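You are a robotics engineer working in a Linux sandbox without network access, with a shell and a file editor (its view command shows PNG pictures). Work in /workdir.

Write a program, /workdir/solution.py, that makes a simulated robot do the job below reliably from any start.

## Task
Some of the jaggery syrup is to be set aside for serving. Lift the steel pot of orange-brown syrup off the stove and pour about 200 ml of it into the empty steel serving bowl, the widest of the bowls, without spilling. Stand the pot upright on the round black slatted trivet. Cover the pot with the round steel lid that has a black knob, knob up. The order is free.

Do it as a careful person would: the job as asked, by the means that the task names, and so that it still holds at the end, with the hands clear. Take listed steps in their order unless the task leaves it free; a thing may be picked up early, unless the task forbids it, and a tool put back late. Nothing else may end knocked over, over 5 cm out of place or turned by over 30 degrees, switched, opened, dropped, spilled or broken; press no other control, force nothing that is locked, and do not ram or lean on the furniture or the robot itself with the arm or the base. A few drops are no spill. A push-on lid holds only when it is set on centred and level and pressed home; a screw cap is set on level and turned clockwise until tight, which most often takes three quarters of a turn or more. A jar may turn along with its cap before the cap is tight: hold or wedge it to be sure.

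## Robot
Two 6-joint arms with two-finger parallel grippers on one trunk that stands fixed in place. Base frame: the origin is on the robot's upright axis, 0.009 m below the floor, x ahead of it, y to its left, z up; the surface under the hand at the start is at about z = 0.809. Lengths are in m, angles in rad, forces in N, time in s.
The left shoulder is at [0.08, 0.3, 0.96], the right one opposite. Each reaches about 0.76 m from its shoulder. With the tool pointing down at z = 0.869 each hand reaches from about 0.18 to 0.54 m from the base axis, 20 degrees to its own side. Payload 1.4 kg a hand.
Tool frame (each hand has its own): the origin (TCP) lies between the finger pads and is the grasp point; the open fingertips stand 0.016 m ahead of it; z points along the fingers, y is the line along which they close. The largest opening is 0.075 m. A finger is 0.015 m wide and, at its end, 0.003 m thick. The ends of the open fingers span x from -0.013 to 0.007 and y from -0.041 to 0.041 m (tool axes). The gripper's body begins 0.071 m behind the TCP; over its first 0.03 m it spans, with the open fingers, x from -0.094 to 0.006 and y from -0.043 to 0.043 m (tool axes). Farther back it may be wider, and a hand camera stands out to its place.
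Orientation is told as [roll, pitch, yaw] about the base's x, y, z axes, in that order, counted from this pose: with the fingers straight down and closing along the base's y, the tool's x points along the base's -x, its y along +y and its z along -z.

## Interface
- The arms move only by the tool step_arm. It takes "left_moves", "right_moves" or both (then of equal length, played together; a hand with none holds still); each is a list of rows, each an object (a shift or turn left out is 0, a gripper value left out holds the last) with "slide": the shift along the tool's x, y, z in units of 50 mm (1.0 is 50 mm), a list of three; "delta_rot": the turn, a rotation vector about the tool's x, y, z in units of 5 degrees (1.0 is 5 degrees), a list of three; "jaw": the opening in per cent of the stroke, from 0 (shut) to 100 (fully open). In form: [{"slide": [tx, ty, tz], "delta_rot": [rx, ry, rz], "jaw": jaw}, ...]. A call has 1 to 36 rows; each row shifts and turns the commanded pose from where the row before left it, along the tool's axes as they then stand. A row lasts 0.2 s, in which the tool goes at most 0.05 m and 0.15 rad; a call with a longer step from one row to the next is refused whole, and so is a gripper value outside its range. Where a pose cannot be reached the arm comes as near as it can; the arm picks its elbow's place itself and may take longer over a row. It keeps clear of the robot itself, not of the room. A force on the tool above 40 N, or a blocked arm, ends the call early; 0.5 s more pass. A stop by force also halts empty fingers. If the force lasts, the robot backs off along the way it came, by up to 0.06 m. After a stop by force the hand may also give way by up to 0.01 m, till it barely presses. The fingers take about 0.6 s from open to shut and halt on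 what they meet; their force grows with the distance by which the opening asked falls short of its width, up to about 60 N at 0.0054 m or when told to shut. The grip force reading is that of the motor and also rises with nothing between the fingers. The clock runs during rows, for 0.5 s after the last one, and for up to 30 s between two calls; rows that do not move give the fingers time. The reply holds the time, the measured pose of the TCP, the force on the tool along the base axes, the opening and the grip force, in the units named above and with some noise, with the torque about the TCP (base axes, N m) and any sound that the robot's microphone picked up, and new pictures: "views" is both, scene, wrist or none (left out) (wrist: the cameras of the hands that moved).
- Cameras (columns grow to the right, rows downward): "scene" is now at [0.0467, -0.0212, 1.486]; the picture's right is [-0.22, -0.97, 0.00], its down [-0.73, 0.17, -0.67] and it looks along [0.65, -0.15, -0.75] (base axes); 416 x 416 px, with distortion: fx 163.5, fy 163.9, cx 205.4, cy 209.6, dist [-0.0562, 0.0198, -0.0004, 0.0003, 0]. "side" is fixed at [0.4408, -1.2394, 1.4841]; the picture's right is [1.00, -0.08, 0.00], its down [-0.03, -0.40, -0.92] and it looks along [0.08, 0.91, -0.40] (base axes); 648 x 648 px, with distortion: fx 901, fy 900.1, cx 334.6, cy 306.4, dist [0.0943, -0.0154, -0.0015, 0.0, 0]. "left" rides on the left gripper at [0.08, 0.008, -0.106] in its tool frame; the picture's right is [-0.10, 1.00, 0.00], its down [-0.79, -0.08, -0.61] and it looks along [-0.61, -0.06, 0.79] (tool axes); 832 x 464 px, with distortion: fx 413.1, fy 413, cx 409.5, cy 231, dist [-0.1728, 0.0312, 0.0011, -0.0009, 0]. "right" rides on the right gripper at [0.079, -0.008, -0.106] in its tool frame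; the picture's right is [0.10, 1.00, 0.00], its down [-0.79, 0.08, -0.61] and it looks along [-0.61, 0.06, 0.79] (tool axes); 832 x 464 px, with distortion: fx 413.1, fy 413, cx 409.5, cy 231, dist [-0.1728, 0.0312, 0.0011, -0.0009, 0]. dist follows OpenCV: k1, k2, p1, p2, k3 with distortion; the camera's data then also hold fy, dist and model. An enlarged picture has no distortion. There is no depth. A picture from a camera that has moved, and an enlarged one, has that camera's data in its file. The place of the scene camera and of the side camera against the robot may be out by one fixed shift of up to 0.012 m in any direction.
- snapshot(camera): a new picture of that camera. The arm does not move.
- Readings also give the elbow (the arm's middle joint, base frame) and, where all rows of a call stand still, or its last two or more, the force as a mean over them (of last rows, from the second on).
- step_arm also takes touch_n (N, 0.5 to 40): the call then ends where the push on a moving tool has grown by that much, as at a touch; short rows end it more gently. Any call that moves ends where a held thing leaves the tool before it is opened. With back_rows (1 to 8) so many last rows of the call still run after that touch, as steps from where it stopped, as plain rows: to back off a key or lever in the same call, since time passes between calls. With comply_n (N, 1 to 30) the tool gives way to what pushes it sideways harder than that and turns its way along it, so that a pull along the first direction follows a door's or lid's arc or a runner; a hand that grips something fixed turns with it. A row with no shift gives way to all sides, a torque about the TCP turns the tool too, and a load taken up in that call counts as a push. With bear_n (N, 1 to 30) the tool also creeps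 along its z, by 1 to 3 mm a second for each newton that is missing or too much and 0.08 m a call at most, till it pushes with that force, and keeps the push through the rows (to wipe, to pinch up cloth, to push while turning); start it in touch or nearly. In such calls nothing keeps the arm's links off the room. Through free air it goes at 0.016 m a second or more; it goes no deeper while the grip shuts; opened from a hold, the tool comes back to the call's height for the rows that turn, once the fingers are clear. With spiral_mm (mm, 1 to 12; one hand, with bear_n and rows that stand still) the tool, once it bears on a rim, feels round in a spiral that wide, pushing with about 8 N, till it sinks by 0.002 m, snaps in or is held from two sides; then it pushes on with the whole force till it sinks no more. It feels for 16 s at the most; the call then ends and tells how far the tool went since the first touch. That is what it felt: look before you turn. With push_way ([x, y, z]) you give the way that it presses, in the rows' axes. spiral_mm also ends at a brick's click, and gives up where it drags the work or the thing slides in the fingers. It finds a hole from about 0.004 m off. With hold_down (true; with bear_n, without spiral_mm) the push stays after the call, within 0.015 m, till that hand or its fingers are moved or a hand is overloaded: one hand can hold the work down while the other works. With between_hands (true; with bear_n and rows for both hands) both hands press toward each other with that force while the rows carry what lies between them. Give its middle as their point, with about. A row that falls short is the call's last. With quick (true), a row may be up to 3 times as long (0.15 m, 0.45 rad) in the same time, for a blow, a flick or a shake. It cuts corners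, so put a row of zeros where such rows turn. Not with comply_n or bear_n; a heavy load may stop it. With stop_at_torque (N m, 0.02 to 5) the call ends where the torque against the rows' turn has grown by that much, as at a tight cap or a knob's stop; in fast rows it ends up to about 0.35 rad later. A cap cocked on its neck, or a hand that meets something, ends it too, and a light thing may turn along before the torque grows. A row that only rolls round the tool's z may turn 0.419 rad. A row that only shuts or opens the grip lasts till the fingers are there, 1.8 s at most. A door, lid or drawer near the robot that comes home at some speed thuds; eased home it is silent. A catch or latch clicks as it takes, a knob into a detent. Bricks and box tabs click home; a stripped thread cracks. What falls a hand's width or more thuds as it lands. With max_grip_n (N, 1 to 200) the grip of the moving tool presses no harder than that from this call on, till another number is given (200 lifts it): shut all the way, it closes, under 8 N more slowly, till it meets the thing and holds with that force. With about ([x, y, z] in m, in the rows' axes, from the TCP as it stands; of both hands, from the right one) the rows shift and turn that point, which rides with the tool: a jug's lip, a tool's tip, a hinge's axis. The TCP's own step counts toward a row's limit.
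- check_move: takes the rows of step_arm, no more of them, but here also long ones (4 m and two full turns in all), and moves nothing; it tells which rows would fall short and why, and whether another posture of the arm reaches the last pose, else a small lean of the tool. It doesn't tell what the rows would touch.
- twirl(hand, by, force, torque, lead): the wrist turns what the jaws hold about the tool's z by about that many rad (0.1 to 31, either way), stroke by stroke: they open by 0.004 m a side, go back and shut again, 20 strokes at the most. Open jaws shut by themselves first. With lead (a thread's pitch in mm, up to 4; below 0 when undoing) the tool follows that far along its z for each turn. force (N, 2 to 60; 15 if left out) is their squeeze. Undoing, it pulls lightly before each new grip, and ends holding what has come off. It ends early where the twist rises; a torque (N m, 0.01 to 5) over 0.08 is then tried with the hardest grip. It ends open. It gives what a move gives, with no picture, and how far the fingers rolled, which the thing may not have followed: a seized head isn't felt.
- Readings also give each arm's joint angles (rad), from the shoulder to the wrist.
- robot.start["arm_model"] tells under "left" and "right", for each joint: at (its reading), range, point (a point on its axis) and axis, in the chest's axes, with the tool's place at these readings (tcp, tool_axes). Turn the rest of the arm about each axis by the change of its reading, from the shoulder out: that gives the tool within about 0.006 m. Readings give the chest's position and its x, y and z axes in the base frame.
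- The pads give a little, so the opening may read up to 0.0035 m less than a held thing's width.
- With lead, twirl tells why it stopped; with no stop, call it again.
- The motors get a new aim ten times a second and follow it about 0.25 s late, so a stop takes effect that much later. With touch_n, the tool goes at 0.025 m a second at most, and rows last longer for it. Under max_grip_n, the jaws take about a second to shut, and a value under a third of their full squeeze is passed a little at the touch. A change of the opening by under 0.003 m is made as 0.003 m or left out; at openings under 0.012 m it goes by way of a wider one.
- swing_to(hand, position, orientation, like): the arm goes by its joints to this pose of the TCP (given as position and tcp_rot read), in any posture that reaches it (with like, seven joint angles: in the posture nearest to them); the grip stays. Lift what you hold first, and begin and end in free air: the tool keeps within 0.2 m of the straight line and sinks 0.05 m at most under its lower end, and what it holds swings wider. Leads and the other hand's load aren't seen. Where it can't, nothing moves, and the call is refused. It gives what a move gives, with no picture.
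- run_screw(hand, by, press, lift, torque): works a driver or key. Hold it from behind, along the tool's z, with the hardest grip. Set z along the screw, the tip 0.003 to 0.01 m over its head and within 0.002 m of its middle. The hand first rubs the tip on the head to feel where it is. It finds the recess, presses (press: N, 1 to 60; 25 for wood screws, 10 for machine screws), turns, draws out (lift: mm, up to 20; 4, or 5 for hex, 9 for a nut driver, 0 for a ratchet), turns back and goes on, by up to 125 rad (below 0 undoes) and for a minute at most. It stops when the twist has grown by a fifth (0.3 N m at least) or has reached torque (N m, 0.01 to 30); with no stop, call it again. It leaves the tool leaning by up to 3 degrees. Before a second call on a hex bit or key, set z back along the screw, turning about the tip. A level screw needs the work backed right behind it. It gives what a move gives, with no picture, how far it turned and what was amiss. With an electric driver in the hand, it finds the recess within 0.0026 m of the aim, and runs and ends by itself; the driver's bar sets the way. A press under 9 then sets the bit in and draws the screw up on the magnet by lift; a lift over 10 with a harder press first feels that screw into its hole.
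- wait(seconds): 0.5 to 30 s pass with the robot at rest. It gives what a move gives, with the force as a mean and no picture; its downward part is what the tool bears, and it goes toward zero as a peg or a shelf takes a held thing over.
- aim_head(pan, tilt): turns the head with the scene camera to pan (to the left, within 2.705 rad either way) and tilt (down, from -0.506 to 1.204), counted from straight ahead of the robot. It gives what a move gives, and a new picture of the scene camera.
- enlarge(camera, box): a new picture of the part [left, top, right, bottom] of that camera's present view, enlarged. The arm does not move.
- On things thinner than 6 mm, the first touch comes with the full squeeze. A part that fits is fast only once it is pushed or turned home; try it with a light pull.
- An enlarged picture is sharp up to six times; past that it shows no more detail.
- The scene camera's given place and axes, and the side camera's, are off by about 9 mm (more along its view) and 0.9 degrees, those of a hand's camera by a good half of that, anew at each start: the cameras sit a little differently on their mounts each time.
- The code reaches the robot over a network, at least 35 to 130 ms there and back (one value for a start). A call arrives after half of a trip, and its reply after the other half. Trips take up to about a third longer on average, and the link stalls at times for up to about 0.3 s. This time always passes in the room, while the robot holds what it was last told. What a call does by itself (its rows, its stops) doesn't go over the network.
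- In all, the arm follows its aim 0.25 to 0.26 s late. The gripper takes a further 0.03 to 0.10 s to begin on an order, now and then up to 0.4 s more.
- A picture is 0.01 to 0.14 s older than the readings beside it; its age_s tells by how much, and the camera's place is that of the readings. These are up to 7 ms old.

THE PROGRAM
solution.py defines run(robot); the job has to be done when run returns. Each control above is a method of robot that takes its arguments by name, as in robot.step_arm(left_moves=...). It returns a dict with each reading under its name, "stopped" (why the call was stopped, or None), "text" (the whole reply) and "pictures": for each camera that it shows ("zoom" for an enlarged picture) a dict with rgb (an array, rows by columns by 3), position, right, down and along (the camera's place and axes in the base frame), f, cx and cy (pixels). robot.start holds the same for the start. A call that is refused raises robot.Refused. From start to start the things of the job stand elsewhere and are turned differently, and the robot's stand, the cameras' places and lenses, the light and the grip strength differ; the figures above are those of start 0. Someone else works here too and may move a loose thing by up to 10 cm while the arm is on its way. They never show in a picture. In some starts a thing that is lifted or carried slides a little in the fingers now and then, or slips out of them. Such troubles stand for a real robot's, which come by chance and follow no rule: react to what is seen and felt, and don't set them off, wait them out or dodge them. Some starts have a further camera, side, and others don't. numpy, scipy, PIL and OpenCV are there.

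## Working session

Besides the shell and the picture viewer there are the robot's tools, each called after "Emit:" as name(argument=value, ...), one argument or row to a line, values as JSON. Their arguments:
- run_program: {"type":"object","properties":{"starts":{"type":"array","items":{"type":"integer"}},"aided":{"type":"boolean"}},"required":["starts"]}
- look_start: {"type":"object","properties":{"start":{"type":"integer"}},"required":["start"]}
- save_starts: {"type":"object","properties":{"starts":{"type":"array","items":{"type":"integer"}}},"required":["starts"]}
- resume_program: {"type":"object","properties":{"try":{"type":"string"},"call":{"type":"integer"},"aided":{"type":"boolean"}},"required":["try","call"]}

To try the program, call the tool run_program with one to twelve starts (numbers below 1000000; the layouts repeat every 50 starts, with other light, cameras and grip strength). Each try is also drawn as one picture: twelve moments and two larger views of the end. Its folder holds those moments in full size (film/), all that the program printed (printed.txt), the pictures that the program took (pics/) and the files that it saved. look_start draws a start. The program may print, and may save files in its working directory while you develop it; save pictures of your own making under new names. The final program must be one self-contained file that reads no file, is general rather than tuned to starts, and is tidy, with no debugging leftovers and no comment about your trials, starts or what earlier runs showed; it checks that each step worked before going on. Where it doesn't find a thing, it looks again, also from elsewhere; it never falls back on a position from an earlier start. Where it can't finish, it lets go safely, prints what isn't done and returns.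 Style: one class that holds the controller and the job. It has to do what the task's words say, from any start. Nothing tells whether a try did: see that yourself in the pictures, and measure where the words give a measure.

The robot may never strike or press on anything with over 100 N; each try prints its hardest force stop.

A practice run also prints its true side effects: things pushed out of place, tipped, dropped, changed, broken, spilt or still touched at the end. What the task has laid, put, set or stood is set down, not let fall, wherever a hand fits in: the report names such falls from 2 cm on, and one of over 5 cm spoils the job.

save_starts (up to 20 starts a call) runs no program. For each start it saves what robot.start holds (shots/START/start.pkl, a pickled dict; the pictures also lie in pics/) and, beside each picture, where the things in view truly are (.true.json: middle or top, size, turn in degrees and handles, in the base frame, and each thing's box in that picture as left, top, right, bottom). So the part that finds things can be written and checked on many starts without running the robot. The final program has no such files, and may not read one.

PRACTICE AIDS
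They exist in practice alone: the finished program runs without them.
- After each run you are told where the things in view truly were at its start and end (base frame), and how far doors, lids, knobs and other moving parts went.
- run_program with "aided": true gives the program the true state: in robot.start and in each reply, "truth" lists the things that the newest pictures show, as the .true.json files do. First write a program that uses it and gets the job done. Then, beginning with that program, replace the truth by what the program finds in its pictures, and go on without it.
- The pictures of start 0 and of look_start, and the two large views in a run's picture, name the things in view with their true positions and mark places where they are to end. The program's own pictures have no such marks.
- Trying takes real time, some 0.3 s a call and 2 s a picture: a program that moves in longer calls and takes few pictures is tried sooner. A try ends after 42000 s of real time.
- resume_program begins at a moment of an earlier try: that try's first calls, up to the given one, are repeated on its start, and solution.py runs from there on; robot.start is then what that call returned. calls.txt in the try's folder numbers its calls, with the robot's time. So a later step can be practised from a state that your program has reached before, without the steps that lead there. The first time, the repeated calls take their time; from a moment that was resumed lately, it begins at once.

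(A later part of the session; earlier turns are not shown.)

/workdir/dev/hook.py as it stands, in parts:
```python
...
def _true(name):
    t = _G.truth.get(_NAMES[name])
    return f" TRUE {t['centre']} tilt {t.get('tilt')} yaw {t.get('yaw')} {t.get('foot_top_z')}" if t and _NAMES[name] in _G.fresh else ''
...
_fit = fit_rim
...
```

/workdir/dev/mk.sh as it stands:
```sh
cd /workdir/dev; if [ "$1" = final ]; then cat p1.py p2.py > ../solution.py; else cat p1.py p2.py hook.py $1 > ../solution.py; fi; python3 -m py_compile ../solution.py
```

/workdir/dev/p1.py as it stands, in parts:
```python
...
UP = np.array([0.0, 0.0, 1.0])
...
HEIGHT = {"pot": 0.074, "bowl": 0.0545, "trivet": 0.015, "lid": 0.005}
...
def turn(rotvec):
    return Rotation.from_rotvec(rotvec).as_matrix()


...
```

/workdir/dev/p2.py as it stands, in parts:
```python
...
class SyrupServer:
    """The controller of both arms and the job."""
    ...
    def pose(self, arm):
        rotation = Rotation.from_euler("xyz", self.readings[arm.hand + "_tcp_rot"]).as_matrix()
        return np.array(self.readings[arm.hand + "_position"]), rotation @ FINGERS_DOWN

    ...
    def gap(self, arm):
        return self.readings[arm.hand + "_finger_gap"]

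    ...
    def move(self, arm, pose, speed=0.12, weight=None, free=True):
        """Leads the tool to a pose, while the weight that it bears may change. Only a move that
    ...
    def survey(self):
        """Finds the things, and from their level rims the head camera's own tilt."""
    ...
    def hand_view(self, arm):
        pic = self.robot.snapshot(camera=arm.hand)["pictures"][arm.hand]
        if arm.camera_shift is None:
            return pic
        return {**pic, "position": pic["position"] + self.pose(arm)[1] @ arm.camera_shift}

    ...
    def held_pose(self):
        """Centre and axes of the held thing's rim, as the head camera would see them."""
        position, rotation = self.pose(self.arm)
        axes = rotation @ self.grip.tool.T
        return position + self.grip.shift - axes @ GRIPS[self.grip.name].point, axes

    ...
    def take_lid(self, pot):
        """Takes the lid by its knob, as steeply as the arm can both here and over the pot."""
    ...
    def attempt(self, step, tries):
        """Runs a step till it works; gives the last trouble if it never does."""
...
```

```bash
cd /workdir && cat dev/hook.py; cat dev/sumr.py; ls runs
```

```text
# ---- development hook
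import pickle, traceback
np.set_printoptions(precision=4, suppress=True, linewidth=220)
_G = SimpleNamespace(truth={}, fresh=set(), n=0, calls=0, srv=None)
_NAMES = {'pot': 'steel pot', 'bowl': 'steel serving bowl', 'trivet': 'trivet', 'lid': 'steel pot lid'}
def _true(name):
    t = _G.truth.get(_NAMES[name])
    return f" TRUE {t['centre']} tilt {t.get('tilt')} yaw {t.get('yaw')} {t.get('foot_top_z')}" if t and _NAMES[name] in _G.fresh else ''
class _Proxy:
    def __init__(s, r): s.r = r; s.start = r.start; s.Refused = r.Refused
    def __getattr__(s, k):
        def f(**a):
            _G.calls += 1
            rep = getattr(s.r, k)(**a)
            if rep.get('pictures'):
                _G.fresh = set()
                for t in rep.get('truth') or []: _G.truth[t['name']] = t; _G.fresh.add(t['name'])
            snd = [l for l in rep.get('text', '').split('\n') if 'sound' in l or 'heard' in l or 'short' in l or 'slid' in l]
            if rep.get('stopped') or snd: print('   !!', _G.calls, k, rep.get('stopped'), snd)
            return rep
        return f
_fit = fit_rim
def fit_rim(pic, name, centre, *a, **k):
    r = _fit(pic, name, centre, *a, **k)
    print(f'  #{_G.calls} fit {name} {r.centre} d {np.round((r.centre - centre) * 1000)} n {np.round(np.degrees(np.arcsin(r.normal[:2])), 1)} lean {lean(r.normal) / DEG:.1f} seen {r.seen:.2f}' + _true(name))
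    pickle.dump(dict(pic=pic, name=name, centre=centre, a=a, k=k, r=r, truth={n: _G.truth[n] for n in _G.fresh}), open(f'f{_G.calls:03d}_{name}.pkl', 'wb'))
    return r
_syr = syrup_in
def syrup_in(pic, bowl):
    v = _syr(pic, bowl); print(f'  #{_G.calls} SYRUP', v and round(v), 'tilt', round(_G.srv.pour_tilt / DEG, 1), 't', _G.srv.readings['time_s'], 'W', round(_G.srv.arm.model[0], 2)); return v
_off = camera_offset
def camera_offset(pic, pose):
    v = _off(pic, pose); print('  cam offset', v); return v
_move = SyrupServer.move
def _mv(self, arm, pose, *a, **k):
    try: _move(self, arm, pose, *a, **k)
    finally:
        p, R = self.pose(arm); q, room = joints_for(arm, pose); L = self.readings
        print(f"    #{_G.calls} mv {arm.hand[0]} t{L['time_s']} to {np.round(pose[0], 3)} room {room:.0f} err {np.round((p - pose[0]) * 1000)} dq {np.round((joints_for(arm, (p, R))[0] - q) / DEG, 1)} s {np.round(arm.sliding).astype(int)} W {arm.model[0]:.1f} F {L[arm.hand + '_ft_force']} gap {self.gap(arm)}")
SyrupServer.move = _mv
def _probe(self, tag):
    arm = self.arm; p, R = self.pose(arm); c, A = self.held_pose()
    pic = self.hand_view(arm); r = _fit(pic, 'pot', c - self.grip.shift, A[:, 2], .03, .02, .1)
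    pickle.dump(dict(pic=pic, name='pot', r=r), open(f'w{_G.calls:03d}_{tag}.pkl', 'wb'))
    print('PROBE', tag, np.round((r.centre - p) @ R * 1000), 'n', np.round(r.normal @ R, 2), f'seen {r.seen:.2f} gap', self.gap(arm), 'force', self.readings[arm.hand + '_grip_force'], _true('pot'))
_lift = SyrupServer.lift
def _lf(self, *a):
    if self.grip.name == 'pot': _probe(self, 'grasp')
    _lift(self, *a)
SyrupServer.lift = _lf
def _wrap(n):
    f = getattr(SyrupServer, n)
    def g(self, *a, **k):
        print('>>', n, '#', _G.calls, [x for x in a if isinstance(x, (str, float))])
        try: return f(self, *a, **k)
        except Exception as e: print('XX', n, repr(e)); raise
    setattr(SyrupServer, n, g)
for _n in ('survey', 'take_pot', 'grasp', 'lift', 'pour', 'stand_pot', 'set_down', 'withdraw', 'cover_pot', 'park', 'carry_pot_over', 'recover', 'take_lid'):
    if hasattr(SyrupServer, _n): _wrap(_n)
def run(robot):
    import sys
    out = sys.stdout; sys.stdout = open('log.txt', 'w')
    try:
        _G.srv = SyrupServer(_Proxy(robot)); _G.srv.run()
        for a in _G.srv.arms: print('model', a.hand, np.round(a.model, 2))
    except Exception: print(traceback.format_exc())
    sys.stdout.close(); sys.stdout = out
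    import re
    T = re.sub(r'(?<=\S) +', ' ', re.sub(r'\.(?=[ \]])', '', open('log.txt').read())).replace('[ ', '[').replace(' ]', ']'); open('log.txt', 'w').write(T); L = T.split('\n')
    print('\n'.join([l for l in L if l[:2] in ('XX', 'Do', 'No', 'Tr') or '!!' in l or 'Error' in l][-8:]))
import sys,re,glob
for d in sys.argv[1:]:
    L=open(d+'/log.txt').read().split('\n'); print('==',d.split('/')[-1],'|',[l for l in L if l[:4] in('Done','Not ')])
    ph=''; seen={}; sy=[]; yaw=[]
    for l in L:
        if l.startswith('>> ') and l.split()[1] in('survey','take_pot','pour','stand_pot','cover_pot','carry_pot_over','lift'): ph=l.split()[1][:5] if l.split()[1]!='carry_pot_over' or ph!='stand' else ph
        m=re.search(r'fit (\w+).*seen ([\d.]+)',l)
        if m: seen.setdefault(ph+':'+m[1],[]).append(float(m[2]))
        m=re.search(r'SYRUP (\w+) tilt ([\d.]+).*W ([\d.]+)',l)
        if m and m[1]!='None': sy.append(m[1]); last=m[2],m[3]
        m=re.search(r'fit pot.*tilt (\d+) yaw (-?\d+)',l)
        if m and int(m[1])>10: yaw.append(int(m[2]))
        if l.startswith('XX') or '!!' in l or 'Error' in l: print('  ',l[:170])
        if 'PROBE' in l or 'offset None' in l: print('  ',l[:80])
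    print('   syrup',' '.join(sy),sy and last,'yawjump',max([b-a for a,b in zip(yaw,yaw[1:])] or [0]))
    print('   seen',' '.join(f'{k}={min(v):.2f}' for k,v in seen.items()))
003_start2
004_start2
005_start2
006_start2
007_start0
007_start1
007_start3
007_start4
007_start5
007_start6
007_start7
007_start8
008_start0
008_start2
009_start0
009_start1
009_start11
009_start3
009_start4
009_start5
009_start6
009_start7
010_start1
010_start2
011_start10
011_start11
011_start2
011_start3
011_start4
011_start5
011_start6
011_start7
011_start8
011_start9
```

```bash
cd /workdir && ls runs/011_start8 | grep -v pkl; cat runs/011_start8/printed.txt | cut -c1-300; grep -n -v ' fit ' runs/011_start8/log.txt | cut -c1-230 | sed -n 1,40p
```

```text
calls.txt
film
film.png
log.txt
pics
printed.txt
solution.py
XX pour RuntimeError('the pot is not to be seen')
XX take_pot RuntimeError('the pot is not to be seen')
XX pour RuntimeError('the pot is not to be seen')
XX take_pot RuntimeError('the pot is not to be seen')
XX pour RuntimeError('the pot is not to be seen')
XX take_pot RuntimeError('the pot is not to be seen')
XX pour RuntimeError('the pot is not to be seen')
Not done, as the pot is not to be seen: pour the syrup, stand the pot on the trivet, cover the pot.
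1:>> survey # 0 []
2:>> park # 0 []
3:    #1 mv l t2.0 to [0.397 0.299 1] room -3 err [-2 0 -0] dq [-0.1 -0.3 0.6 -0.1 -0.1 0] s [0 1 -1 1 0 0] W 0.0 F [-5.1, -0.3, -2.1] gap 0.0751
4:>> park # 2 []
5:    #3 mv r t5.8 to [0.398 -0.298 1] room -2 err [-2 -0 -1] dq [-0.1 -0.6 1 -0.4 0 0.1] s [0 1 -1 1 0 0] W 0.0 F [-5.9, 0.2, -3.1] gap 0.0751
10:>> pour # 12 []
11:>> take_pot # 12 []
13:    #16 mv l t25.6 to [0.474 0.057 1.15] room 56 err [-1 -0 -2] dq [0 0.1 -0.2 0.7 -0.2 0.2] s [1 1 -1 -1 -1 1] W 0.0 F [-2.9, 1.7, -3.2] gap 0.0751
14:  cam offset [-0.0026 0.0054 -0.0024]
15:    #18 mv l t29.9 to [0.577 -0.034 1.073] room 31 err [-1 0 4] dq [0.1 -0.3 -0.2 0.2 0.3 0.1] s [1 1 -1 -1 1 -1] W 0.0 F [-4.1, 4.9, -0.5] gap 0.0751
17:    #21 mv l t33.8 to [0.632 -0.083 1.019] room 25 err [-0 2 1] dq [-0.1 -0.4 0.9 -0.9 0.3 -0.3] s [-1 1 -1 1 -1 1] W 0.0 F [-8.0, 6.8, -0.3] gap 0.0381
19:    #23 mv l t37.0 to [0.666 -0.088 1.013] room -1 err [-1 -0 -17] dq [0.1 -2.6 8.8 -5.5 0.4 -0.6] s [-1 1 -1 1 -1 -1] W 0.0 F [1.5, -3.4, 4.6] gap 0.0383
20:    #25 mv l t40.5 to [0.673 -0.089 1.013] room -6 err [-5 1 -5] dq [0.2 -3.1 8 -5.9 -0.1 -0.8] s [-1 -1 -1 1 -1 1] W 0.0 F [2.7, -2.7, 4.0] gap 0.013
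21:>> grasp # 25 ['pot', -0.13962634015954636]
23:>> lift # 27 [0.05]
24:PROBE grasp [4 14 88] n [-0.02 0.99 -0.15] seen 0.34 gap 0.0027 force 49.6 TRUE [0.748, -0.098, 0.986] tilt 0 yaw -91.0 [0.949, 1.023]
25:    #29 mv l t45.1 to [0.668 -0.088 1.02] room -0 err [1 0 -2] dq [0 -1.9 5.6 -5.4 0.5 -0.2] s [-1 -1 -1 1 -1 1] W 8.5 F [4.8, -4.7, -5.0] gap 0.0027
26:    #30 mv l t47.9 to [0.66 -0.087 1.052] room -2 err [4 -2 -30] dq [-0.1 0.4 5.6 -5.5 -0.1 0] s [1 -1 -1 1 -1 1] W 5.1 F [2.8, -3.5, -8.2] gap 0.0027
27:    #31 mv l t49.9 to [0.643 -0.085 1.062] room 9 err [0 -3 -22] dq [0 1.9 -1.6 3.5 -1 0.7] s [1 -1 1 -1 1 1] W 6.8 F [6.0, -6.0, -8.4] gap 0.003
28:    #32 mv l t51.9 to [0.643 -0.085 1.062] room 9 err [-1 -2 -2] dq [0 -0.4 0.4 0.8 -0.9 0.2] s [1 -1 1 -1 1 -1] W 7.4 F [3.4, -2.6, -10.3] gap 0.003
30:    #34 mv l t53.9 to [0.641 -0.086 1.069] room 13 err [-1 1 9] dq [-0 -0.6 -0.4 -0 0.1 0.3] s [1 -1 1 -1 1 -1] W 7.4 F [12.7, -11.9, -6.0] gap 0.003
32:>> carry_pot_over # 35 [-0.5303691100701136]
33:    #36 mv l t55.5 to [0.64 -0.085 1.066] room 16 err [-0 0 4] dq [0.1 0.3 -0.9 0.1 0.6 0.1] s [1 -1 1 -1 1 -1] W 7.3 F [4.6, -2.8, -10.1] gap 0.003
34:   !! 37 step_arm stopped in row 10 (left hand): the held thing left the tool; the commanded pose is now the measured one []
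35:    #37 mv l t58.5 to [0.53 0.029 1.066] room 28 err [46 -32 154] dq [4.2 12.6 -31.9 -5.7 16.7 -0.5] s [-1 -1 1 -1 -1 -1] W 0.0 F [-0.5, 0.4, 0.6] gap 0.0
36:XX carry_pot_over RuntimeError('the load left the fingers')
37:XX pour RuntimeError('the load left the fingers')
38:>> park # 37 []
39:>> pour # 38 []
40:>> take_pot # 38 []
56:XX take_pot RuntimeError('the pot is not to be seen')
57:XX pour RuntimeError('the pot is not to be seen')
58:>> park # 58 []
59:>> pour # 59 []
60:>> take_pot # 59 []
76:XX take_pot RuntimeError('the pot is not to be seen')
77:XX pour RuntimeError('the pot is not to be seen')
78:>> park # 79 []
79:>> pour # 80 []
80:>> take_pot # 80 []
```

```bash
cd /workdir && grep -n '' runs/011_start9/log.txt | cut -c1-230 | sed -n 8,50p; sed -n 1,60p runs/011_start9/calls.txt | cut -c1-150 | tail -32
```

```text
8:  #10 fit trivet [0.3975 0.0078 0.8134] d [12 -2 -27] n [1.3 0.4] lean 1.3 seen 0.97 TRUE [0.421, 0.014, 0.81] tilt 0 yaw 180.0 [0.802, 0.817]
9:  #12 fit pot [0.7469 -0.0457 1.0134] d [7 -2 -5] n [0.8 0.4] lean 0.9 seen 0.87 TRUE [0.769, -0.045, 0.984] tilt 0 yaw -96.0 [0.947, 1.021]
10:>> pour # 12 []
11:>> take_pot # 12 []
12:  #14 fit pot [0.7528 -0.0428 1.0218] d [1 1 -0] n [0.4 -0.1] lean 0.4 seen 0.79 TRUE [0.769, -0.045, 0.984] tilt 0 yaw -96.0 [0.947, 1.021]
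13:    #16 mv l t25.0 to [0.49 0.087 1.15] room 56 err [1 -3 0] dq [0.2 0.4 -0.4 -0 -0.2 0.2] s [1 1 -1 -1 -1 1] W 0.0 F [-3.2, 2.3, -2.0] gap 0.0749
14:  cam offset [-0.0006 0.0012 0.0018]
15:    #18 mv l t29.2 to [0.587 0.003 1.085] room 32 err [-1 3 1] dq [-0.2 -0.6 0.6 0.3 0 0.1] s [1 1 -1 -1 1 -1] W 0.0 F [-3.1, 3.8, 0.6] gap 0.0749
16:  #19 fit pot [0.7744 -0.044 1.0073] d [22 -1 -14] n [1.7 0.1] lean 1.7 seen 0.75 TRUE [0.769, -0.045, 0.984] tilt 0 yaw -96.0 [0.947, 1.021]
17:    #21 mv l t33.0 to [0.653 -0.04 1.018] room 24 err [-1 1 2] dq [0.1 -0.2 0.2 -0.4 0.6 -0.1] s [-1 1 -1 1 -1 1] W 0.0 F [-9.5, 8.5, -1.4] gap 0.0379
18:  #22 fit pot [0.7529 -0.0429 1.0218] d [0 -0 0] n [0.4 -0.1] lean 0.4 seen 0.74 TRUE [0.769, -0.045, 0.984] tilt 0 yaw -96.0 [0.947, 1.021]
19:    #23 mv l t36.1 to [0.688 -0.041 1.012] room -1 err [-3 1 -13] dq [0.2 -4.5 11.5 -6 0.3 -0.7] s [-1 1 -1 1 -1 -1] W 0.0 F [-8.1, 4.5, 4.9] gap 0.0384
20:    #25 mv l t40.0 to [0.695 -0.041 1.012] room -7 err [-7 -0 0] dq [0.5 -3.1 7.5 -6.5 0.8 -1] s [-1 -1 -1 1 -1 1] W 0.0 F [0.2, -3.2, 3.2] gap 0.0127
21:>> grasp # 25 ['pot', -0.03490658503988659]
22:  #27 fit pot [0.7578 -0.0438 1.0218] d [5 -1 0] n [0.4 -0.1] lean 0.4 seen 0.71 TRUE [0.774, -0.046, 0.984] tilt 0 yaw -96.0 [0.947, 1.021]
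23:>> lift # 27 [0.05]
24:PROBE grasp [-1 13 85] n [-0.01 0.99 -0.14] seen 0.38 gap 0.0026 force 54.2 TRUE [0.774, -0.046, 0.984] tilt 0 yaw -96.0 [0.947, 1.021]
25:    #29 mv l t44.6 to [0.687 -0.041 1.025] room -1 err [0 1 -4] dq [-0 -3.6 9.8 -8.1 0.3 -0.8] s [-1 -1 -1 1 -1 1] W 8.5 F [5.1, -6.0, -3.2] gap 0.0026
26:    #30 mv l t47.6 to [0.679 -0.041 1.057] room -2 err [1 1 -29] dq [-0.1 -2.7 11.1 -7 0 -0.1] s [1 -1 -1 1 1 1] W 4.9 F [9.1, -6.2, -5.7] gap 0.0026
27:    #31 mv l t49.5 to [0.662 -0.04 1.067] room 8 err [2 -1 -40] dq [-0 2.3 2 -0.3 -0.1 0.3] s [1 -1 1 -1 1 1] W 5.4 F [5.2, -5.1, -7.8] gap 0.0026
28:    #32 mv l t51.8 to [0.662 -0.04 1.067] room 8 err [-2 -1 -34] dq [0.1 1.7 -0.4 5.5 -0.5 0.2] s [1 -1 -1 1 1 -1] W 7.9 F [-8.4, 7.9, -11.8] gap 0.0026
29:    #33 mv l t53.9 to [0.662 -0.04 1.067] room 8 err [2 -2 -3] dq [-0.1 0.7 -0.6 -0.1 -0.8 -0.2] s [0 -1 1 -1 1 -1] W 8.0 F [6.0, -6.0, -9.0] gap 0.0026
30:  #34 fit pot [0.73 -0.0483 1.0626] d [-0 -3 -6] n [1.6 -1] lean 1.9 seen 0.72 TRUE [0.744, -0.05, 1.025] tilt 2 yaw -97.0 [0.985, 1.066]
31:>> carry_pot_over # 34 [-0.4598078823467859]
32:    #35 mv l t55.4 to [0.664 -0.042 1.065] room 10 err [-1 1 5] dq [-0 -1.1 1.6 -1.3 -0.1 0.4] s [0 -1 1 -1 1 -1] W 7.7 F [18.1, -14.5, -6.5] gap 0.0026
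33:    #36 mv l t59.5 to [0.544 0.074 1.065] room 25 err [4 -1 6] dq [-0.4 0.2 -1.6 1.3 -0.7 0.1] s [-1 -1 1 -1 -1 -1] W 8.0 F [6.9, -4.5, -6.9] gap 0.0026
34:  #37 fit pot [0.6035 0.0304 1.0787] d [-1 -1 6] n [-0.4 -0.1] lean 0.4 seen 0.93 TRUE [0.619, 0.03, 1.04] tilt 0 yaw -121.0 [1.002, 1.078]
35:  #38 fit bowl [0.4261 -0.1852 0.8575] d [0 0 0] n [-0 0] lean 0.0 seen 0.98 TRUE [0.44, -0.184, 0.829] tilt 0 yaw 102.0 [0.802, 0.856]
36:  #39 SYRUP None tilt 0.0 t 59.5 W 8.03
37:>> carry_pot_over # 39 [np.float64(-0.6283185307179586)]
38:    #40 mv l t61.1 to [0.548 0.073 1.06] room 26 err [1 -2 8] dq [0.2 -0.1 -0.9 0 0.1 -0.3] s [-1 1 1 -1 -1 1] W 7.8 F [-0.3, -1.0, -4.9] gap 0.0026
39:    #41 mv l t67.5 to [0.318 -0.212 1.06] room 32 err [-2 0 -4] dq [0.2 -0.1 0.2 0.9 0 -0.2] s [1 1 -1 1 1 1] W 7.9 F [-1.7, 7.7, -8.6] gap 0.0026
40:  #42 fit pot [0.3687 -0.2693 1.059] d [5 -2 -3] n [0 -0.8] lean 0.8 seen 0.91 TRUE [0.38, -0.267, 1.02] tilt 1 yaw -130.0 [0.981, 1.059]
41:   !! 43 step_arm stopped in row 7 (left hand): the held thing left the tool; the commanded pose is now the measured one []
42:    #43 mv l t70.1 to [0.314 -0.21 0.987] room 35 err [3 -4 88] dq [0 -3.7 -3.8 -8.5 1.2 -2.8] s [1 1 1 -1 -1 1] W 0.0 F [0.3, 0.2, -0.8] gap 0.0
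43:XX pour RuntimeError('the load left the fingers')
44:>> park # 43 []
45:>> pour # 44 []
46:>> take_pot # 44 []
47:  #46 fit pot [0.2943 -0.2159 0.8787] d [4 -4 -14] n [0.3 0.1] lean 0.3 seen 0.87 TRUE [0.306, -0.213, 0.839] tilt 0 yaw -174.0 [0.802, 0.876]
48:    #49 mv l t85.1 to [0.259 -0.137 1.15] room 56 err [3 -3 10] dq [-0 0 -0.6 -1.4 0.4 -0.1] s [1 1 -1 -1 1 1] W 0.0 F [1.4, -0.9, 2.9] gap 0.0749
49:    #50 mv l t89.3 to [0.182 -0.085 0.942] room 16 err [-1 -1 0] dq [0 -0.3 -0 0.4 -0.4 0.2] s [1 1 1 -1 1 -1] W 0.0 F [0.5, -1.3, 3.3] gap 0.0749
50:  #51 fit pot [0.3116 -0.2094 0.8687] d [17 6 -10] n [1.2 -0.7] lean 1.4 seen 0.63 TRUE [0.306, -0.213, 0.839] tilt 0 yaw -174.0 [0.802, 0.876]
29 44.6 s step_arm
30 47.6 s step_arm
31 49.5 s step_arm
32 51.8 s step_arm
33 53.9 s step_arm
34 54.0 s enlarge
35 55.4 s step_arm
36 59.5 s step_arm
37 59.6 s enlarge
38 59.8 s enlarge
39 59.9 s enlarge
40 61.1 s step_arm
41 67.5 s step_arm
42 67.5 s enlarge
43 70.1 s step_arm
44 72.8 s swing_to
45 73.8 s aim_head
46 74.8 s enlarge
47 76.4 s step_arm
48 84.2 s step_arm
49 85.1 s step_arm
50 89.3 s step_arm
51 89.3 s snapshot
52 90.7 s step_arm
53 92.4 s step_arm
54 93.6 s step_arm
55 94.7 s step_arm
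56 94.8 s enlarge
57 96.6 s step_arm
58 97.8 s step_arm
59 98.7 s step_arm
60 99.7 s step_arm
```

```bash
cd /workdir && cat > dev/exp_lid.py <<'E'

def _exp(self):
    self.survey()
    self.attempt(lambda: self.take_lid(self.things['trivet'].centre + HEIGHT['pot'] * UP), 3)
    arm = self.arm
    A = self.pose(arm); B = (A[0] + [0, -0.12, 0.03], turn(-0.3 * UP) @ A[1])
    for k in range(14):
        c, ax = self.held_pose(); p, R = self.pose(arm)
        pic = self.hand_view(arm); r = _fit(pic, 'lid', c - self.grip.shift, ax[:, 2], .02, .02, .2)
        print('REL t', self.readings['time_s'], np.round((r.centre - p) @ R * 1000, 1), 'n', np.round(np.degrees(np.arcsin(r.normal @ R)), 1), f'seen {r.seen:.2f} gap', self.gap(arm), self.readings[arm.hand + '_grip_force'], _true('lid'))
        self.move(arm, B); self.move(arm, A)
SyrupServer.run = _exp
E
sh dev/mk.sh exp_lid.py
```

```text
(no output)
```

Emit:
run_program(
  starts=[7,8,9,12,13,14],
  aided=true,
)

```text
start 7: the program ran to its end; ended at 117 s after 71 calls; force stops 0; side effects: pot lid is still touched; picture: runs/012_start7/film.png
truly, at the start (base frame, m): steel pot middle [0.749, 0.021, 0.975], turned -86.0 degrees; steel serving bowl middle [0.506, -0.223, 0.82], turned 76.0 degrees; trivet middle [0.491, 0.004, 0.8], turned -86.0 degrees; steel pot lid middle [0.348, 0.174, 0.806], turned -175.0 degrees; wire strainer middle [0.569, 0.372, 0.817], turned -83.0 degrees; rear burner knob middle [0.616, -0.213, 0.848], turned to 0.0 degrees (shut 0.0, open 170.0); right burner knob middle [0.627, -0.378, 0.848], turned to 0.0 degrees (shut 0.0, open 170.0); pot tongs middle [0.676, 0.284, 0.798], turned -78.0 degrees; tongs arm middle [0.696, 0.273, 0.8], turned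 to 9.0 degrees (shut 0.0, open 32.0); left burner knob middle [0.604, -0.049, 0.848], turned to 0.0 degrees (shut 0.0, open 170.0); small steel bowl middle [0.706, 0.524, 0.812], turned -86.0 degrees; small steel bowl middle [0.769, 0.408, 0.812], turned -86.0 degrees; pan support middle [0.78, -0.428, 0.917], turned -86.0 degrees; pressure cooker middle [0.76, -0.488, 0.996], turned -108.0 degrees; burner head middle [0.749, 0.021, 0.91], turned -86.0 degrees; pan support middle [0.751, 0.019, 0.917], turned -86.0 degrees
truly, at the end (base frame, m): steel pot middle [0.749, 0.021, 0.975], turned -86.0 degrees; steel serving bowl middle [0.506, -0.223, 0.82], turned 76.0 degrees; trivet middle [0.491, 0.004, 0.8], turned -86.0 degrees; steel pot lid middle [0.325, 0.183, 0.932], turned -175.0 degrees; wire strainer middle [0.569, 0.372, 0.817], turned -83.0 degrees; left burner knob middle [0.604, -0.049, 0.848], turned to 0.0 degrees (shut 0.0, open 170.0); pot tongs middle [0.676, 0.284, 0.798], turned -78.0 degrees; tongs arm middle [0.696, 0.273, 0.8], turned to 9.0 degrees (shut 0.0, open 32.0)
truly, parts that move: rear burner knob turns from 0 (shut) to 170 (open) degrees: 0 at the start, 0 to 0 on the way, 0 at the end; right burner knob turns from 0 (shut) to 170 (open) degrees: 0 at the start, 0 to 0 on the way, 0 at the end; tongs arm turns from 0 (shut) to 32 (open) degrees: 9 at the start, 9 to 9 on the way, 9 at the end; left burner knob turns from 0 (shut) to 170 (open) degrees: 0 at the start, 0 to 0 on the way, 0 at the end; left vessel cupboard door turns from 0 (shut) to 108 (open) degrees: 0 at the start, 0 to 0 on the way, 0 at the end

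start 8: the program ran to its end; ended at 155 s after 89 calls; force stops 0; side effects: pot lid is still touched; picture: runs/012_start8/film.png
truly, at the start (base frame, m): steel pot middle [0.748, -0.098, 0.986], turned -91.0 degrees; steel serving bowl middle [0.418, -0.386, 0.831], turned 110.0 degrees; trivet middle [0.459, -0.092, 0.812], turned 62.0 degrees; steel pot lid middle [0.389, 0.189, 0.817], turned -22.0 degrees; rear burner knob middle [0.596, -0.32, 0.859], turned to 0.0 degrees (shut 0.0, open 170.0); wire strainer middle [0.597, 0.267, 0.828], turned -88.0 degrees; left burner knob middle [0.598, -0.155, 0.859], turned to 0.0 degrees (shut 0.0, open 170.0); right burner knob middle [0.593, -0.485, 0.859], turned to 0.0 degrees (shut 0.0, open 170.0); pot tongs middle [0.697, 0.17, 0.809], turned -83.0 degrees; tongs arm middle [0.716, 0.158, 0.811], turned to 9.0 degrees (shut 0.0, open 32.0); small steel bowl middle [0.747, 0.408, 0.823], turned -91.0 degrees; burner head middle [0.748, -0.098, 0.922], turned -91.0 degrees; pan support middle [0.75, -0.1, 0.928], turned -91.0 degrees; small steel bowl middle [0.8, 0.287, 0.823], turned -91.0 degrees; pan support middle [0.742, -0.548, 0.928], turned -91.0 degrees; steel plate middle [0.66, 0.639, 0.814], turned -91.0 degrees
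truly, at the end (base frame, m): steel pot middle [0.748, -0.098, 0.986], turned -91.0 degrees; steel serving bowl middle [0.418, -0.386, 0.831], turned 110.0 degrees; trivet middle [0.459, -0.092, 0.812], turned 62.0 degrees; steel pot lid middle [0.403, 0.119, 0.944], turned -21.0 degrees; wire strainer middle [0.597, 0.267, 0.828], turned -88.0 degrees; pot tongs middle [0.697, 0.17, 0.809], turned -83.0 degrees; tongs arm middle [0.716, 0.158, 0.811], turned to 9.0 degrees (shut 0.0, open 32.0); left burner knob middle [0.598, -0.155, 0.859], turned to 0.0 degrees (shut 0.0, open 170.0); burner head middle [0.748, -0.098, 0.922], turned -91.0 degrees; pan support middle [0.75, -0.1, 0.928], turned -91.0 degrees
truly, parts that move: rear burner knob turns from 0 (shut) to 170 (open) degrees: 0 at the start, 0 to 0 on the way, 0 at the end; left burner knob turns from 0 (shut) to 170 (open) degrees: 0 at the start, 0 to 0 on the way, 0 at the end; right burner knob turns from 0 (shut) to 170 (open) degrees: 0 at the start, 0 to 0 on the way, 0 at the end; tongs arm turns from 0 (shut) to 32 (open) degrees: 9 at the start, 9 to 9 on the way, 9 at the end; left vessel cupboard door turns from 0 (shut) to 108 (open) degrees: 0 at the start, 0 to 0 on the way, 0 at the end
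   !! 28 step_arm stopped in row 8 (left hand): the held thing left the tool; the commanded pose is now the measured one []
XX lift RuntimeError('the load left the fingers')
XX take_lid RuntimeError('the load left the fingers')

start 9: the program ran to its end; ended at 117 s after 71 calls; force stops 0; side effects: pot lid is still touched; picture: runs/012_start9/film.png
truly, at the start (base frame, m): steel pot middle [0.769, -0.045, 0.984], turned -96.0 degrees; steel serving bowl middle [0.44, -0.184, 0.829], turned 102.0 degrees; trivet middle [0.421, 0.014, 0.81], turned 180.0 degrees; steel pot lid middle [0.436, 0.307, 0.815], turned -166.0 degrees; rear burner knob middle [0.597, -0.254, 0.857], turned to 0.0 degrees (shut 0.0, open 170.0); wire strainer middle [0.651, 0.331, 0.826], turned -93.0 degrees; left burner knob middle [0.614, -0.09, 0.857], turned to 0.0 degrees (shut 0.0, open 170.0); pot tongs middle [0.741, 0.226, 0.807], turned -88.0 degrees; pan support middle [0.723, -0.493, 0.926], turned -96.0 degrees; burner head middle [0.723, -0.493, 0.919], turned -96.0 degrees; tongs arm middle [0.759, 0.212, 0.809], turned to 9.0 degrees (shut 0.0, open 32.0); pressure cooker middle [0.693, -0.549, 1.005], turned -118.0 degrees
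truly, at the end (base frame, m): steel pot middle [0.769, -0.045, 0.984], turned -96.0 degrees; steel serving bowl middle [0.44, -0.184, 0.829], turned 102.0 degrees; trivet middle [0.421, 0.014, 0.81], turned 180.0 degrees; steel pot lid middle [0.41, 0.305, 0.939], turned -167.0 degrees; wire strainer middle [0.651, 0.331, 0.826], turned -93.0 degrees; pot tongs middle [0.741, 0.226, 0.807], turned -88.0 degrees; tongs arm middle [0.759, 0.212, 0.809], turned to 9.0 degrees (shut 0.0, open 32.0)
truly, parts that move: rear burner knob turns from 0 (shut) to 170 (open) degrees: 0 at the start, 0 to 0 on the way, 0 at the end; left burner knob turns from 0 (shut) to 170 (open) degrees: 0 at the start, 0 to 0 on the way, 0 at the end; tongs arm turns from 0 (shut) to 32 (open) degrees: 9 at the start, 9 to 9 on the way, 9 at the end; left vessel cupboard door turns from 0 (shut) to 108 (open) degrees: 0 at the start, 0 to 0 on the way, 0 at the end

start 12: the program ran to its end; ended at 156 s after 87 calls; force stops 0; side effects: pot lid is still touched; picture: runs/012_start12/film.png
truly, at the start (base frame, m): steel pot middle [0.761, 0.055, 0.991], turned -87.0 degrees; steel serving bowl middle [0.443, -0.142, 0.836], turned -66.0 degrees; trivet middle [0.431, 0.074, 0.817], turned 0.0 degrees; steel pot lid middle [0.393, 0.29, 0.822], turned -161.0 degrees; right burner knob middle [0.632, -0.342, 0.864], turned to 0.0 degrees (shut 0.0, open 170.0); wire strainer middle [0.588, 0.409, 0.833], turned -84.0 degrees; rear burner knob middle [0.623, -0.177, 0.864], turned to 0.0 degrees (shut 0.0, open 170.0); pot tongs middle [0.693, 0.319, 0.814], turned -79.0 degrees; tongs arm middle [0.713, 0.308, 0.816], turned to 9.0 degrees (shut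 0.0, open 32.0); left burner knob middle [0.615, -0.012, 0.864], turned to 0.0 degrees (shut 0.0, open 170.0); pan support middle [0.784, -0.394, 0.933], turned -87.0 degrees; pressure cooker middle [0.763, -0.454, 1.012], turned -109.0 degrees; small steel bowl middle [0.788, 0.442, 0.828], turned -87.0 degrees; small steel bowl middle [0.727, 0.559, 0.828], turned -87.0 degrees; burner head middle [0.761, 0.055, 0.927], turned -87.0 degrees; pan support middle [0.763, 0.053, 0.933], turned -87.0 degrees
truly, at the end (base frame, m): steel pot middle [0.761, 0.055, 0.991], turned -87.0 degrees; steel serving bowl middle [0.443, -0.142, 0.836], turned -66.0 degrees; trivet middle [0.431, 0.074, 0.817], turned 0.0 degrees; steel pot lid middle [0.459, 0.243, 0.951], turned -161.0 degrees; wire strainer middle [0.588, 0.409, 0.833], turned -84.0 degrees; pot tongs middle [0.693, 0.319, 0.814], turned -79.0 degrees; tongs arm middle [0.713, 0.308, 0.816], turned to 9.0 degrees (shut 0.0, open 32.0); left burner knob middle [0.615, -0.012, 0.864], turned to 0.0 degrees (shut 0.0, open 170.0); burner head middle [0.761, 0.055, 0.927], turned -87.0 degrees; pan support middle [0.763, 0.053, 0.933], turned -87.0 degrees; small steel bowl middle [0.788, 0.442, 0.828], turned -87.0 degrees; small steel bowl middle [0.727, 0.559, 0.828], turned -87.0 degrees
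truly, parts that move: right burner knob turns from 0 (shut) to 170 (open) degrees: 0 at the start, 0 to 0 on the way, 0 at the end; rear burner knob turns from 0 (shut) to 170 (open) degrees: 0 at the start, 0 to 0 on the way, 0 at the end; tongs arm turns from 0 (shut) to 32 (open) degrees: 9 at the start, 9 to 9 on the way, 9 at the end; left burner knob turns from 0 (shut) to 170 (open) degrees: 0 at the start, 0 to 0 on the way, 0 at the end
XX grasp RuntimeError('the fingers missed the lid')
XX take_lid RuntimeError('the fingers missed the lid')

start 13: the program ran to its end; ended at 126 s after 71 calls; force stops 0; side effects: pot lid is still touched; picture: runs/012_start13/film.png
truly, at the start (base frame, m): steel pot middle [0.73, 0.09, 0.986], turned -86.0 degrees; steel serving bowl middle [0.388, -0.201, 0.832], turned 113.0 degrees; trivet middle [0.414, 0.075, 0.812], turned 140.0 degrees; steel pot lid middle [0.381, 0.359, 0.818], turned -95.0 degrees; right burner knob middle [0.606, -0.309, 0.859], turned to 0.0 degrees (shut 0.0, open 170.0); wire strainer middle [0.552, 0.442, 0.829], turned -83.0 degrees; rear burner knob middle [0.595, -0.144, 0.859], turned to 0.0 degrees (shut 0.0, open 170.0); pot tongs middle [0.659, 0.353, 0.81], turned -78.0 degrees; tongs arm middle [0.679, 0.342, 0.812], turned to 9.0 degrees (shut 0.0, open 32.0); left burner knob middle [0.585, 0.021, 0.859], turned to 0.0 degrees (shut 0.0, open 170.0); pan support middle [0.758, -0.359, 0.929], turned -86.0 degrees; burner head middle [0.758, -0.359, 0.922], turned -86.0 degrees; pressure cooker middle [0.738, -0.419, 1.007], turned -108.0 degrees; burner head middle [0.73, 0.09, 0.922], turned -86.0 degrees; pan support middle [0.732, 0.088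, 0.929], turned -86.0 degrees; small steel bowl middle [0.752, 0.477, 0.824], turned -86.0 degrees
truly, at the end (base frame, m): steel pot middle [0.73, 0.09, 0.986], turned -86.0 degrees; steel serving bowl middle [0.388, -0.201, 0.832], turned 113.0 degrees; trivet middle [0.414, 0.075, 0.812], turned 140.0 degrees; steel pot lid middle [0.352, 0.356, 0.946], turned -91.0 degrees; wire strainer middle [0.552, 0.442, 0.829], turned -83.0 degrees; pot tongs middle [0.659, 0.353, 0.81], turned -78.0 degrees; tongs arm middle [0.679, 0.342, 0.812], turned to 9.0 degrees (shut 0.0, open 32.0); left burner knob middle [0.585, 0.021, 0.859], turned to 0.0 degrees (shut 0.0, open 170.0); small steel bowl middle [0.69, 0.593, 0.824], turned -86.0 degrees; small steel bowl middle [0.752, 0.477, 0.824], turned -86.0 degrees
truly, parts that move: right burner knob turns from 0 (shut) to 170 (open) degrees: 0 at the start, 0 to 0 on the way, 0 at the end; rear burner knob turns from 0 (shut) to 170 (open) degrees: 0 at the start, 0 to 0 on the way, 0 at the end; tongs arm turns from 0 (shut) to 32 (open) degrees: 9 at the start, 9 to 9 on the way, 9 at the end; left burner knob turns from 0 (shut) to 170 (open) degrees: 0 at the start, 0 to 0 on the way, 0 at the end; left vessel cupboard door turns from 0 (shut) to 108 (open) degrees: 0 at the start, 0 to 0 on the way, 0 at the end

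start 14: the program ran to its end; ended at 113 s after 71 calls; force stops 0; side effects: pot lid is still touched; picture: runs/012_start14/film.png
truly, at the start (base frame, m): steel pot middle [0.769, -0.058, 0.988], turned -85.0 degrees; steel serving bowl middle [0.553, -0.29, 0.833], turned -160.0 degrees; trivet middle [0.51, -0.063, 0.814], turned -85.0 degrees; steel pot lid middle [0.372, 0.173, 0.819], turned 0.0 degrees; wire strainer middle [0.585, 0.291, 0.83], turned -82.0 degrees; rear burner knob middle [0.638, -0.294, 0.861], turned to 0.0 degrees (shut 0.0, open 170.0); left burner knob middle [0.625, -0.13, 0.861], turned to 0.0 degrees (shut 0.0, open 170.0); pot tongs middle [0.693, 0.203, 0.811], turned -77.0 degrees; tongs arm middle [0.713, 0.193, 0.813], turned to 9.0 degrees (shut 0.0, open 32.0); small steel bowl middle [0.72, 0.445, 0.825], turned -85.0 degrees; small steel bowl middle [0.785, 0.329, 0.825], turned -85.0 degrees; steel plate middle [0.613, 0.667, 0.816], turned -85.0 degrees; burner head middle [0.769, -0.058, 0.924], turned -85.0 degrees; pan support middle [0.771, -0.06, 0.93], turned -85.0 degrees
truly, at the end (base frame, m): steel pot middle [0.769, -0.058, 0.988], turned -85.0 degrees; steel serving bowl middle [0.553, -0.29, 0.833], turned -160.0 degrees; trivet middle [0.51, -0.063, 0.814], turned -85.0 degrees; steel pot lid middle [0.351, 0.186, 0.947], turned 0.0 degrees; wire strainer middle [0.585, 0.291, 0.83], turned -82.0 degrees; pot tongs middle [0.693, 0.203, 0.811], turned -77.0 degrees; tongs arm middle [0.713, 0.193, 0.813], turned to 9.0 degrees (shut 0.0, open 32.0); left burner knob middle [0.625, -0.13, 0.861], turned to 0.0 degrees (shut 0.0, open 170.0)
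truly, parts that move: rear burner knob turns from 0 (shut) to 170 (open) degrees: 0 at the start, 0 to 0 on the way, 0 at the end; left burner knob turns from 0 (shut) to 170 (open) degrees: 0 at the start, 0 to 0 on the way, 0 at the end; tongs arm turns from 0 (shut) to 32 (open) degrees: 9 at the start, 9 to 9 on the way, 9 at the end; left vessel cupboard door turns from 0 (shut) to 108 (open) degrees: 0 at the start, 0 to 0 on the way, 0 at the end
```

```bash
cd /workdir; for s in 7 8 9 12 13 14; do echo == $s; grep REL runs/012_start$s/log.txt | cut -c1-125 | awk 'NR<=1 || 1' | python3 -c "
import sys,re
last=None
for l in sys.stdin:
    v=[float(x) for x in re.findall(r'-?\d+\.?\d*',l.split('seen')[0])]
    if last is None or max(abs(a-b) for a,b in zip(v[1:],last[1:]))>0.7: print(l.rstrip())
    last=v
print('last',l.rstrip())"; done; grep -v ' fit ' runs/012_start8/log.txt | sed -n 11,22p | cut -c1-200
```

```text
== 7
REL t 43.6 [5.1 -0.3 17.1] n [-29.8 -0.2 -60.2] seen 0.68 gap 0.0244 55.3 TRUE [0.324, 0.185, 0.933] tilt 0 yaw -175.0 [0.919
REL t 49.0 [5.8 -0.1 17.6] n [-30 -0.3 -60] seen 0.68 gap 0.0244 55.2 TRUE [0.326, 0.182, 0.935] tilt 1 yaw -176.0 [0.92, 0.9
last REL t 111.4 [5.1 -0.2 17.7] n [-29.1 -0.1 -60.9] seen 0.68 gap 0.0244 55.2 TRUE [0.324, 0.184, 0.931] tilt 1 yaw -175.0 [0.91
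== 8
REL t 79.1 [4 0.3 19.1] n [-30.4 -0.8 -59.6] seen 0.70 gap 0.0246 50.1 TRUE [0.405, 0.121, 0.945] tilt 0 yaw -21.0 [0.931, 0.
last REL t 149.9 [4.2 0 19.8] n [-30.4 -0.9 -59.6] seen 0.71 gap 0.0246 50.4 TRUE [0.405, 0.12, 0.943] tilt 0 yaw -21.0 [0.93, 0.9
== 9
REL t 41.9 [5.8 0.1 18.5] n [-30.2 -0.2 -59.8] seen 0.73 gap 0.0247 54.1 TRUE [0.409, 0.306, 0.94] tilt 0 yaw -166.0 [0.925,
last REL t 111.7 [5.6 -0.1 18.3] n [-30.2 -0.3 -59.8] seen 0.74 gap 0.0247 54.4 TRUE [0.41, 0.304, 0.941] tilt 1 yaw -167.0 [0.926
== 12
REL t 77.4 [3.7 0.2 16.1] n [-29.5 -0.9 -60.5] seen 0.69 gap 0.0246 53.3 TRUE [0.459, 0.246, 0.951] tilt 0 yaw -160.0 [0.937,
REL t 83.3 [4.8 0 16.8] n [-29.6 -1.2 -60.4] seen 0.69 gap 0.0246 53.5 TRUE [0.459, 0.244, 0.952] tilt 1 yaw -160.0 [0.937, 0
REL t 89.0 [4.5 0.9 16.8] n [-29.6 -1.8 -60.3] seen 0.70 gap 0.0248 54.2 TRUE [0.457, 0.245, 0.95] tilt 1 yaw -160.0 [0.933,
REL t 139.3 [4.9 1.3 16.8] n [-29.6 -2.4 -60.3] seen 0.70 gap 0.0248 54.3 TRUE [0.458, 0.245, 0.95] tilt 2 yaw -160.0 [0.933,
REL t 150.2 [4.6 0.1 16.8] n [-29.5 -2.4 -60.4] seen 0.69 gap 0.0248 53.8 TRUE [0.458, 0.245, 0.95] tilt 2 yaw -160.0 [0.933,
last REL t 150.2 [4.6 0.1 16.8] n [-29.5 -2.4 -60.4] seen 0.69 gap 0.0248 53.8 TRUE [0.458, 0.245, 0.95] tilt 2 yaw -160.0 [0.933,
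== 13
REL t 43.2 [2.5 -0.2 15.9] n [-29.4 0.2 -60.6] seen 0.70 gap 0.0248 50.8 TRUE [0.354, 0.357, 0.945] tilt 0 yaw -95.0 [0.931,
REL t 49.4 [3.4 -0.6 15.9] n [-29.1 0.5 -60.9] seen 0.68 gap 0.0248 51.1 TRUE [0.354, 0.355, 0.946] tilt 1 yaw -94.0 [0.931,
REL t 55.3 [2.5 -0.7 15.8] n [-29 0.4 -61] seen 0.68 gap 0.0248 51.2 TRUE [0.354, 0.357, 0.946] tilt 1 yaw -94.0 [0.931, 0.96
REL t 61.2 [3.8 -0.3 16.5] n [-29.1 0.4 -60.9] seen 0.69 gap 0.0248 50.7 TRUE [0.353, 0.357, 0.946] tilt 1 yaw -94.0 [0.93, 0
REL t 67.2 [2.9 -0.5 15.8] n [-28.9 0.5 -61.1] seen 0.70 gap 0.0248 50.3 TRUE [0.354, 0.356, 0.947] tilt 1 yaw -93.0 [0.932,
REL t 90.4 [2.1 -0.5 16.3] n [-28.8 0.5 -61.2] seen 0.68 gap 0.0248 50.7 TRUE [0.354, 0.356, 0.945] tilt 1 yaw -94.0 [0.93, 0
REL t 114.2 [3.3 -1.2 16] n [-28.8 3.8 -60.9] seen 0.66 gap 0.0244 50.5 TRUE [0.353, 0.355, 0.944] tilt 4 yaw -92.0 [0.923, 0
REL t 120.1 [3.6 -0.8 16.5] n [-28.6 4.9 -60.9] seen 0.66 gap 0.0244 51.3 TRUE [0.354, 0.357, 0.946] tilt 5 yaw -91.0 [0.922,
last REL t 120.1 [3.6 -0.8 16.5] n [-28.6 4.9 -60.9] seen 0.66 gap 0.0244 51.3 TRUE [0.354, 0.357, 0.946] tilt 5 yaw -91.0 [0.922,
== 14
REL t 43.2 [9.1 -0.3 17.4] n [-33.1 -0.1 -56.9] seen 0.72 gap 0.0245 49.5 TRUE [0.349, 0.185, 0.945] tilt 1 yaw 0.0 [0.931, 0
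last REL t 108.2 [9.2 0.2 17.5] n [-33.1 -0.1 -56.9] seen 0.72 gap 0.0245 49.7 TRUE [0.35, 0.184, 0.945] tilt 1 yaw 0.0 [0.93, 0.9
    #23 mv l t35.2 to [0.386 0.191 0.826] room 39 err [-1 -0 -1] dq [0.1 0.2 -0.2 0.5 0 -0] s [0 1 1 -1 -1 1] W 0.0 F [-1.7, 1.0, 1.7] gap 0.0529
>> grasp # 23 ['lid', -0.33528657869079653]
>> lift # 25 [np.float64(0.12745615849855285)]
    #26 mv l t39.4 to [0.385 0.191 0.833] room 40 err [1 -1 2] dq [0.1 -0 -0.5 0.5 -0.1 -0] s [0 -1 -1 1 -1 1] W 1.7 F [-0.4, 1.6, -4.0] gap 0.0246
    #27 mv l t41.8 to [0.378 0.193 0.865] room 42 err [1 -1 1] dq [-0.1 -0.1 -0 -0.3 -0.3 0] s [-1 -1 -1 1 -1 0] W 1.0 F [2.4, -0.5, -5.2] gap 0.0246
   !! 28 step_arm stopped in row 8 (left hand): the held thing left the tool; the commanded pose is now the measured one []
    #28 mv l t44.2 to [0.362 0.199 0.953] room 42 err [6 -2 -12] dq [0 1 2.1 -4.1 -0 0.1] s [-1 -1 -1 1 1 -1] W 0.0 F [0.5, -0.7, -0.4] gap 0.0
XX lift RuntimeError('the load left the fingers')
XX take_lid RuntimeError('the load left the fingers')
>> park # 28 []
    #29 mv l t46.0 to [0.355 0.203 1] room 33 err [-1 0 -5] dq [0 0.4 0.7 -0.4 0.1 0.1] s [-1 -1 -1 1 -1 -1] W 0.0 F [-0.5, -1.0, -2.5] gap 0.0
>> take_lid # 30 []
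```

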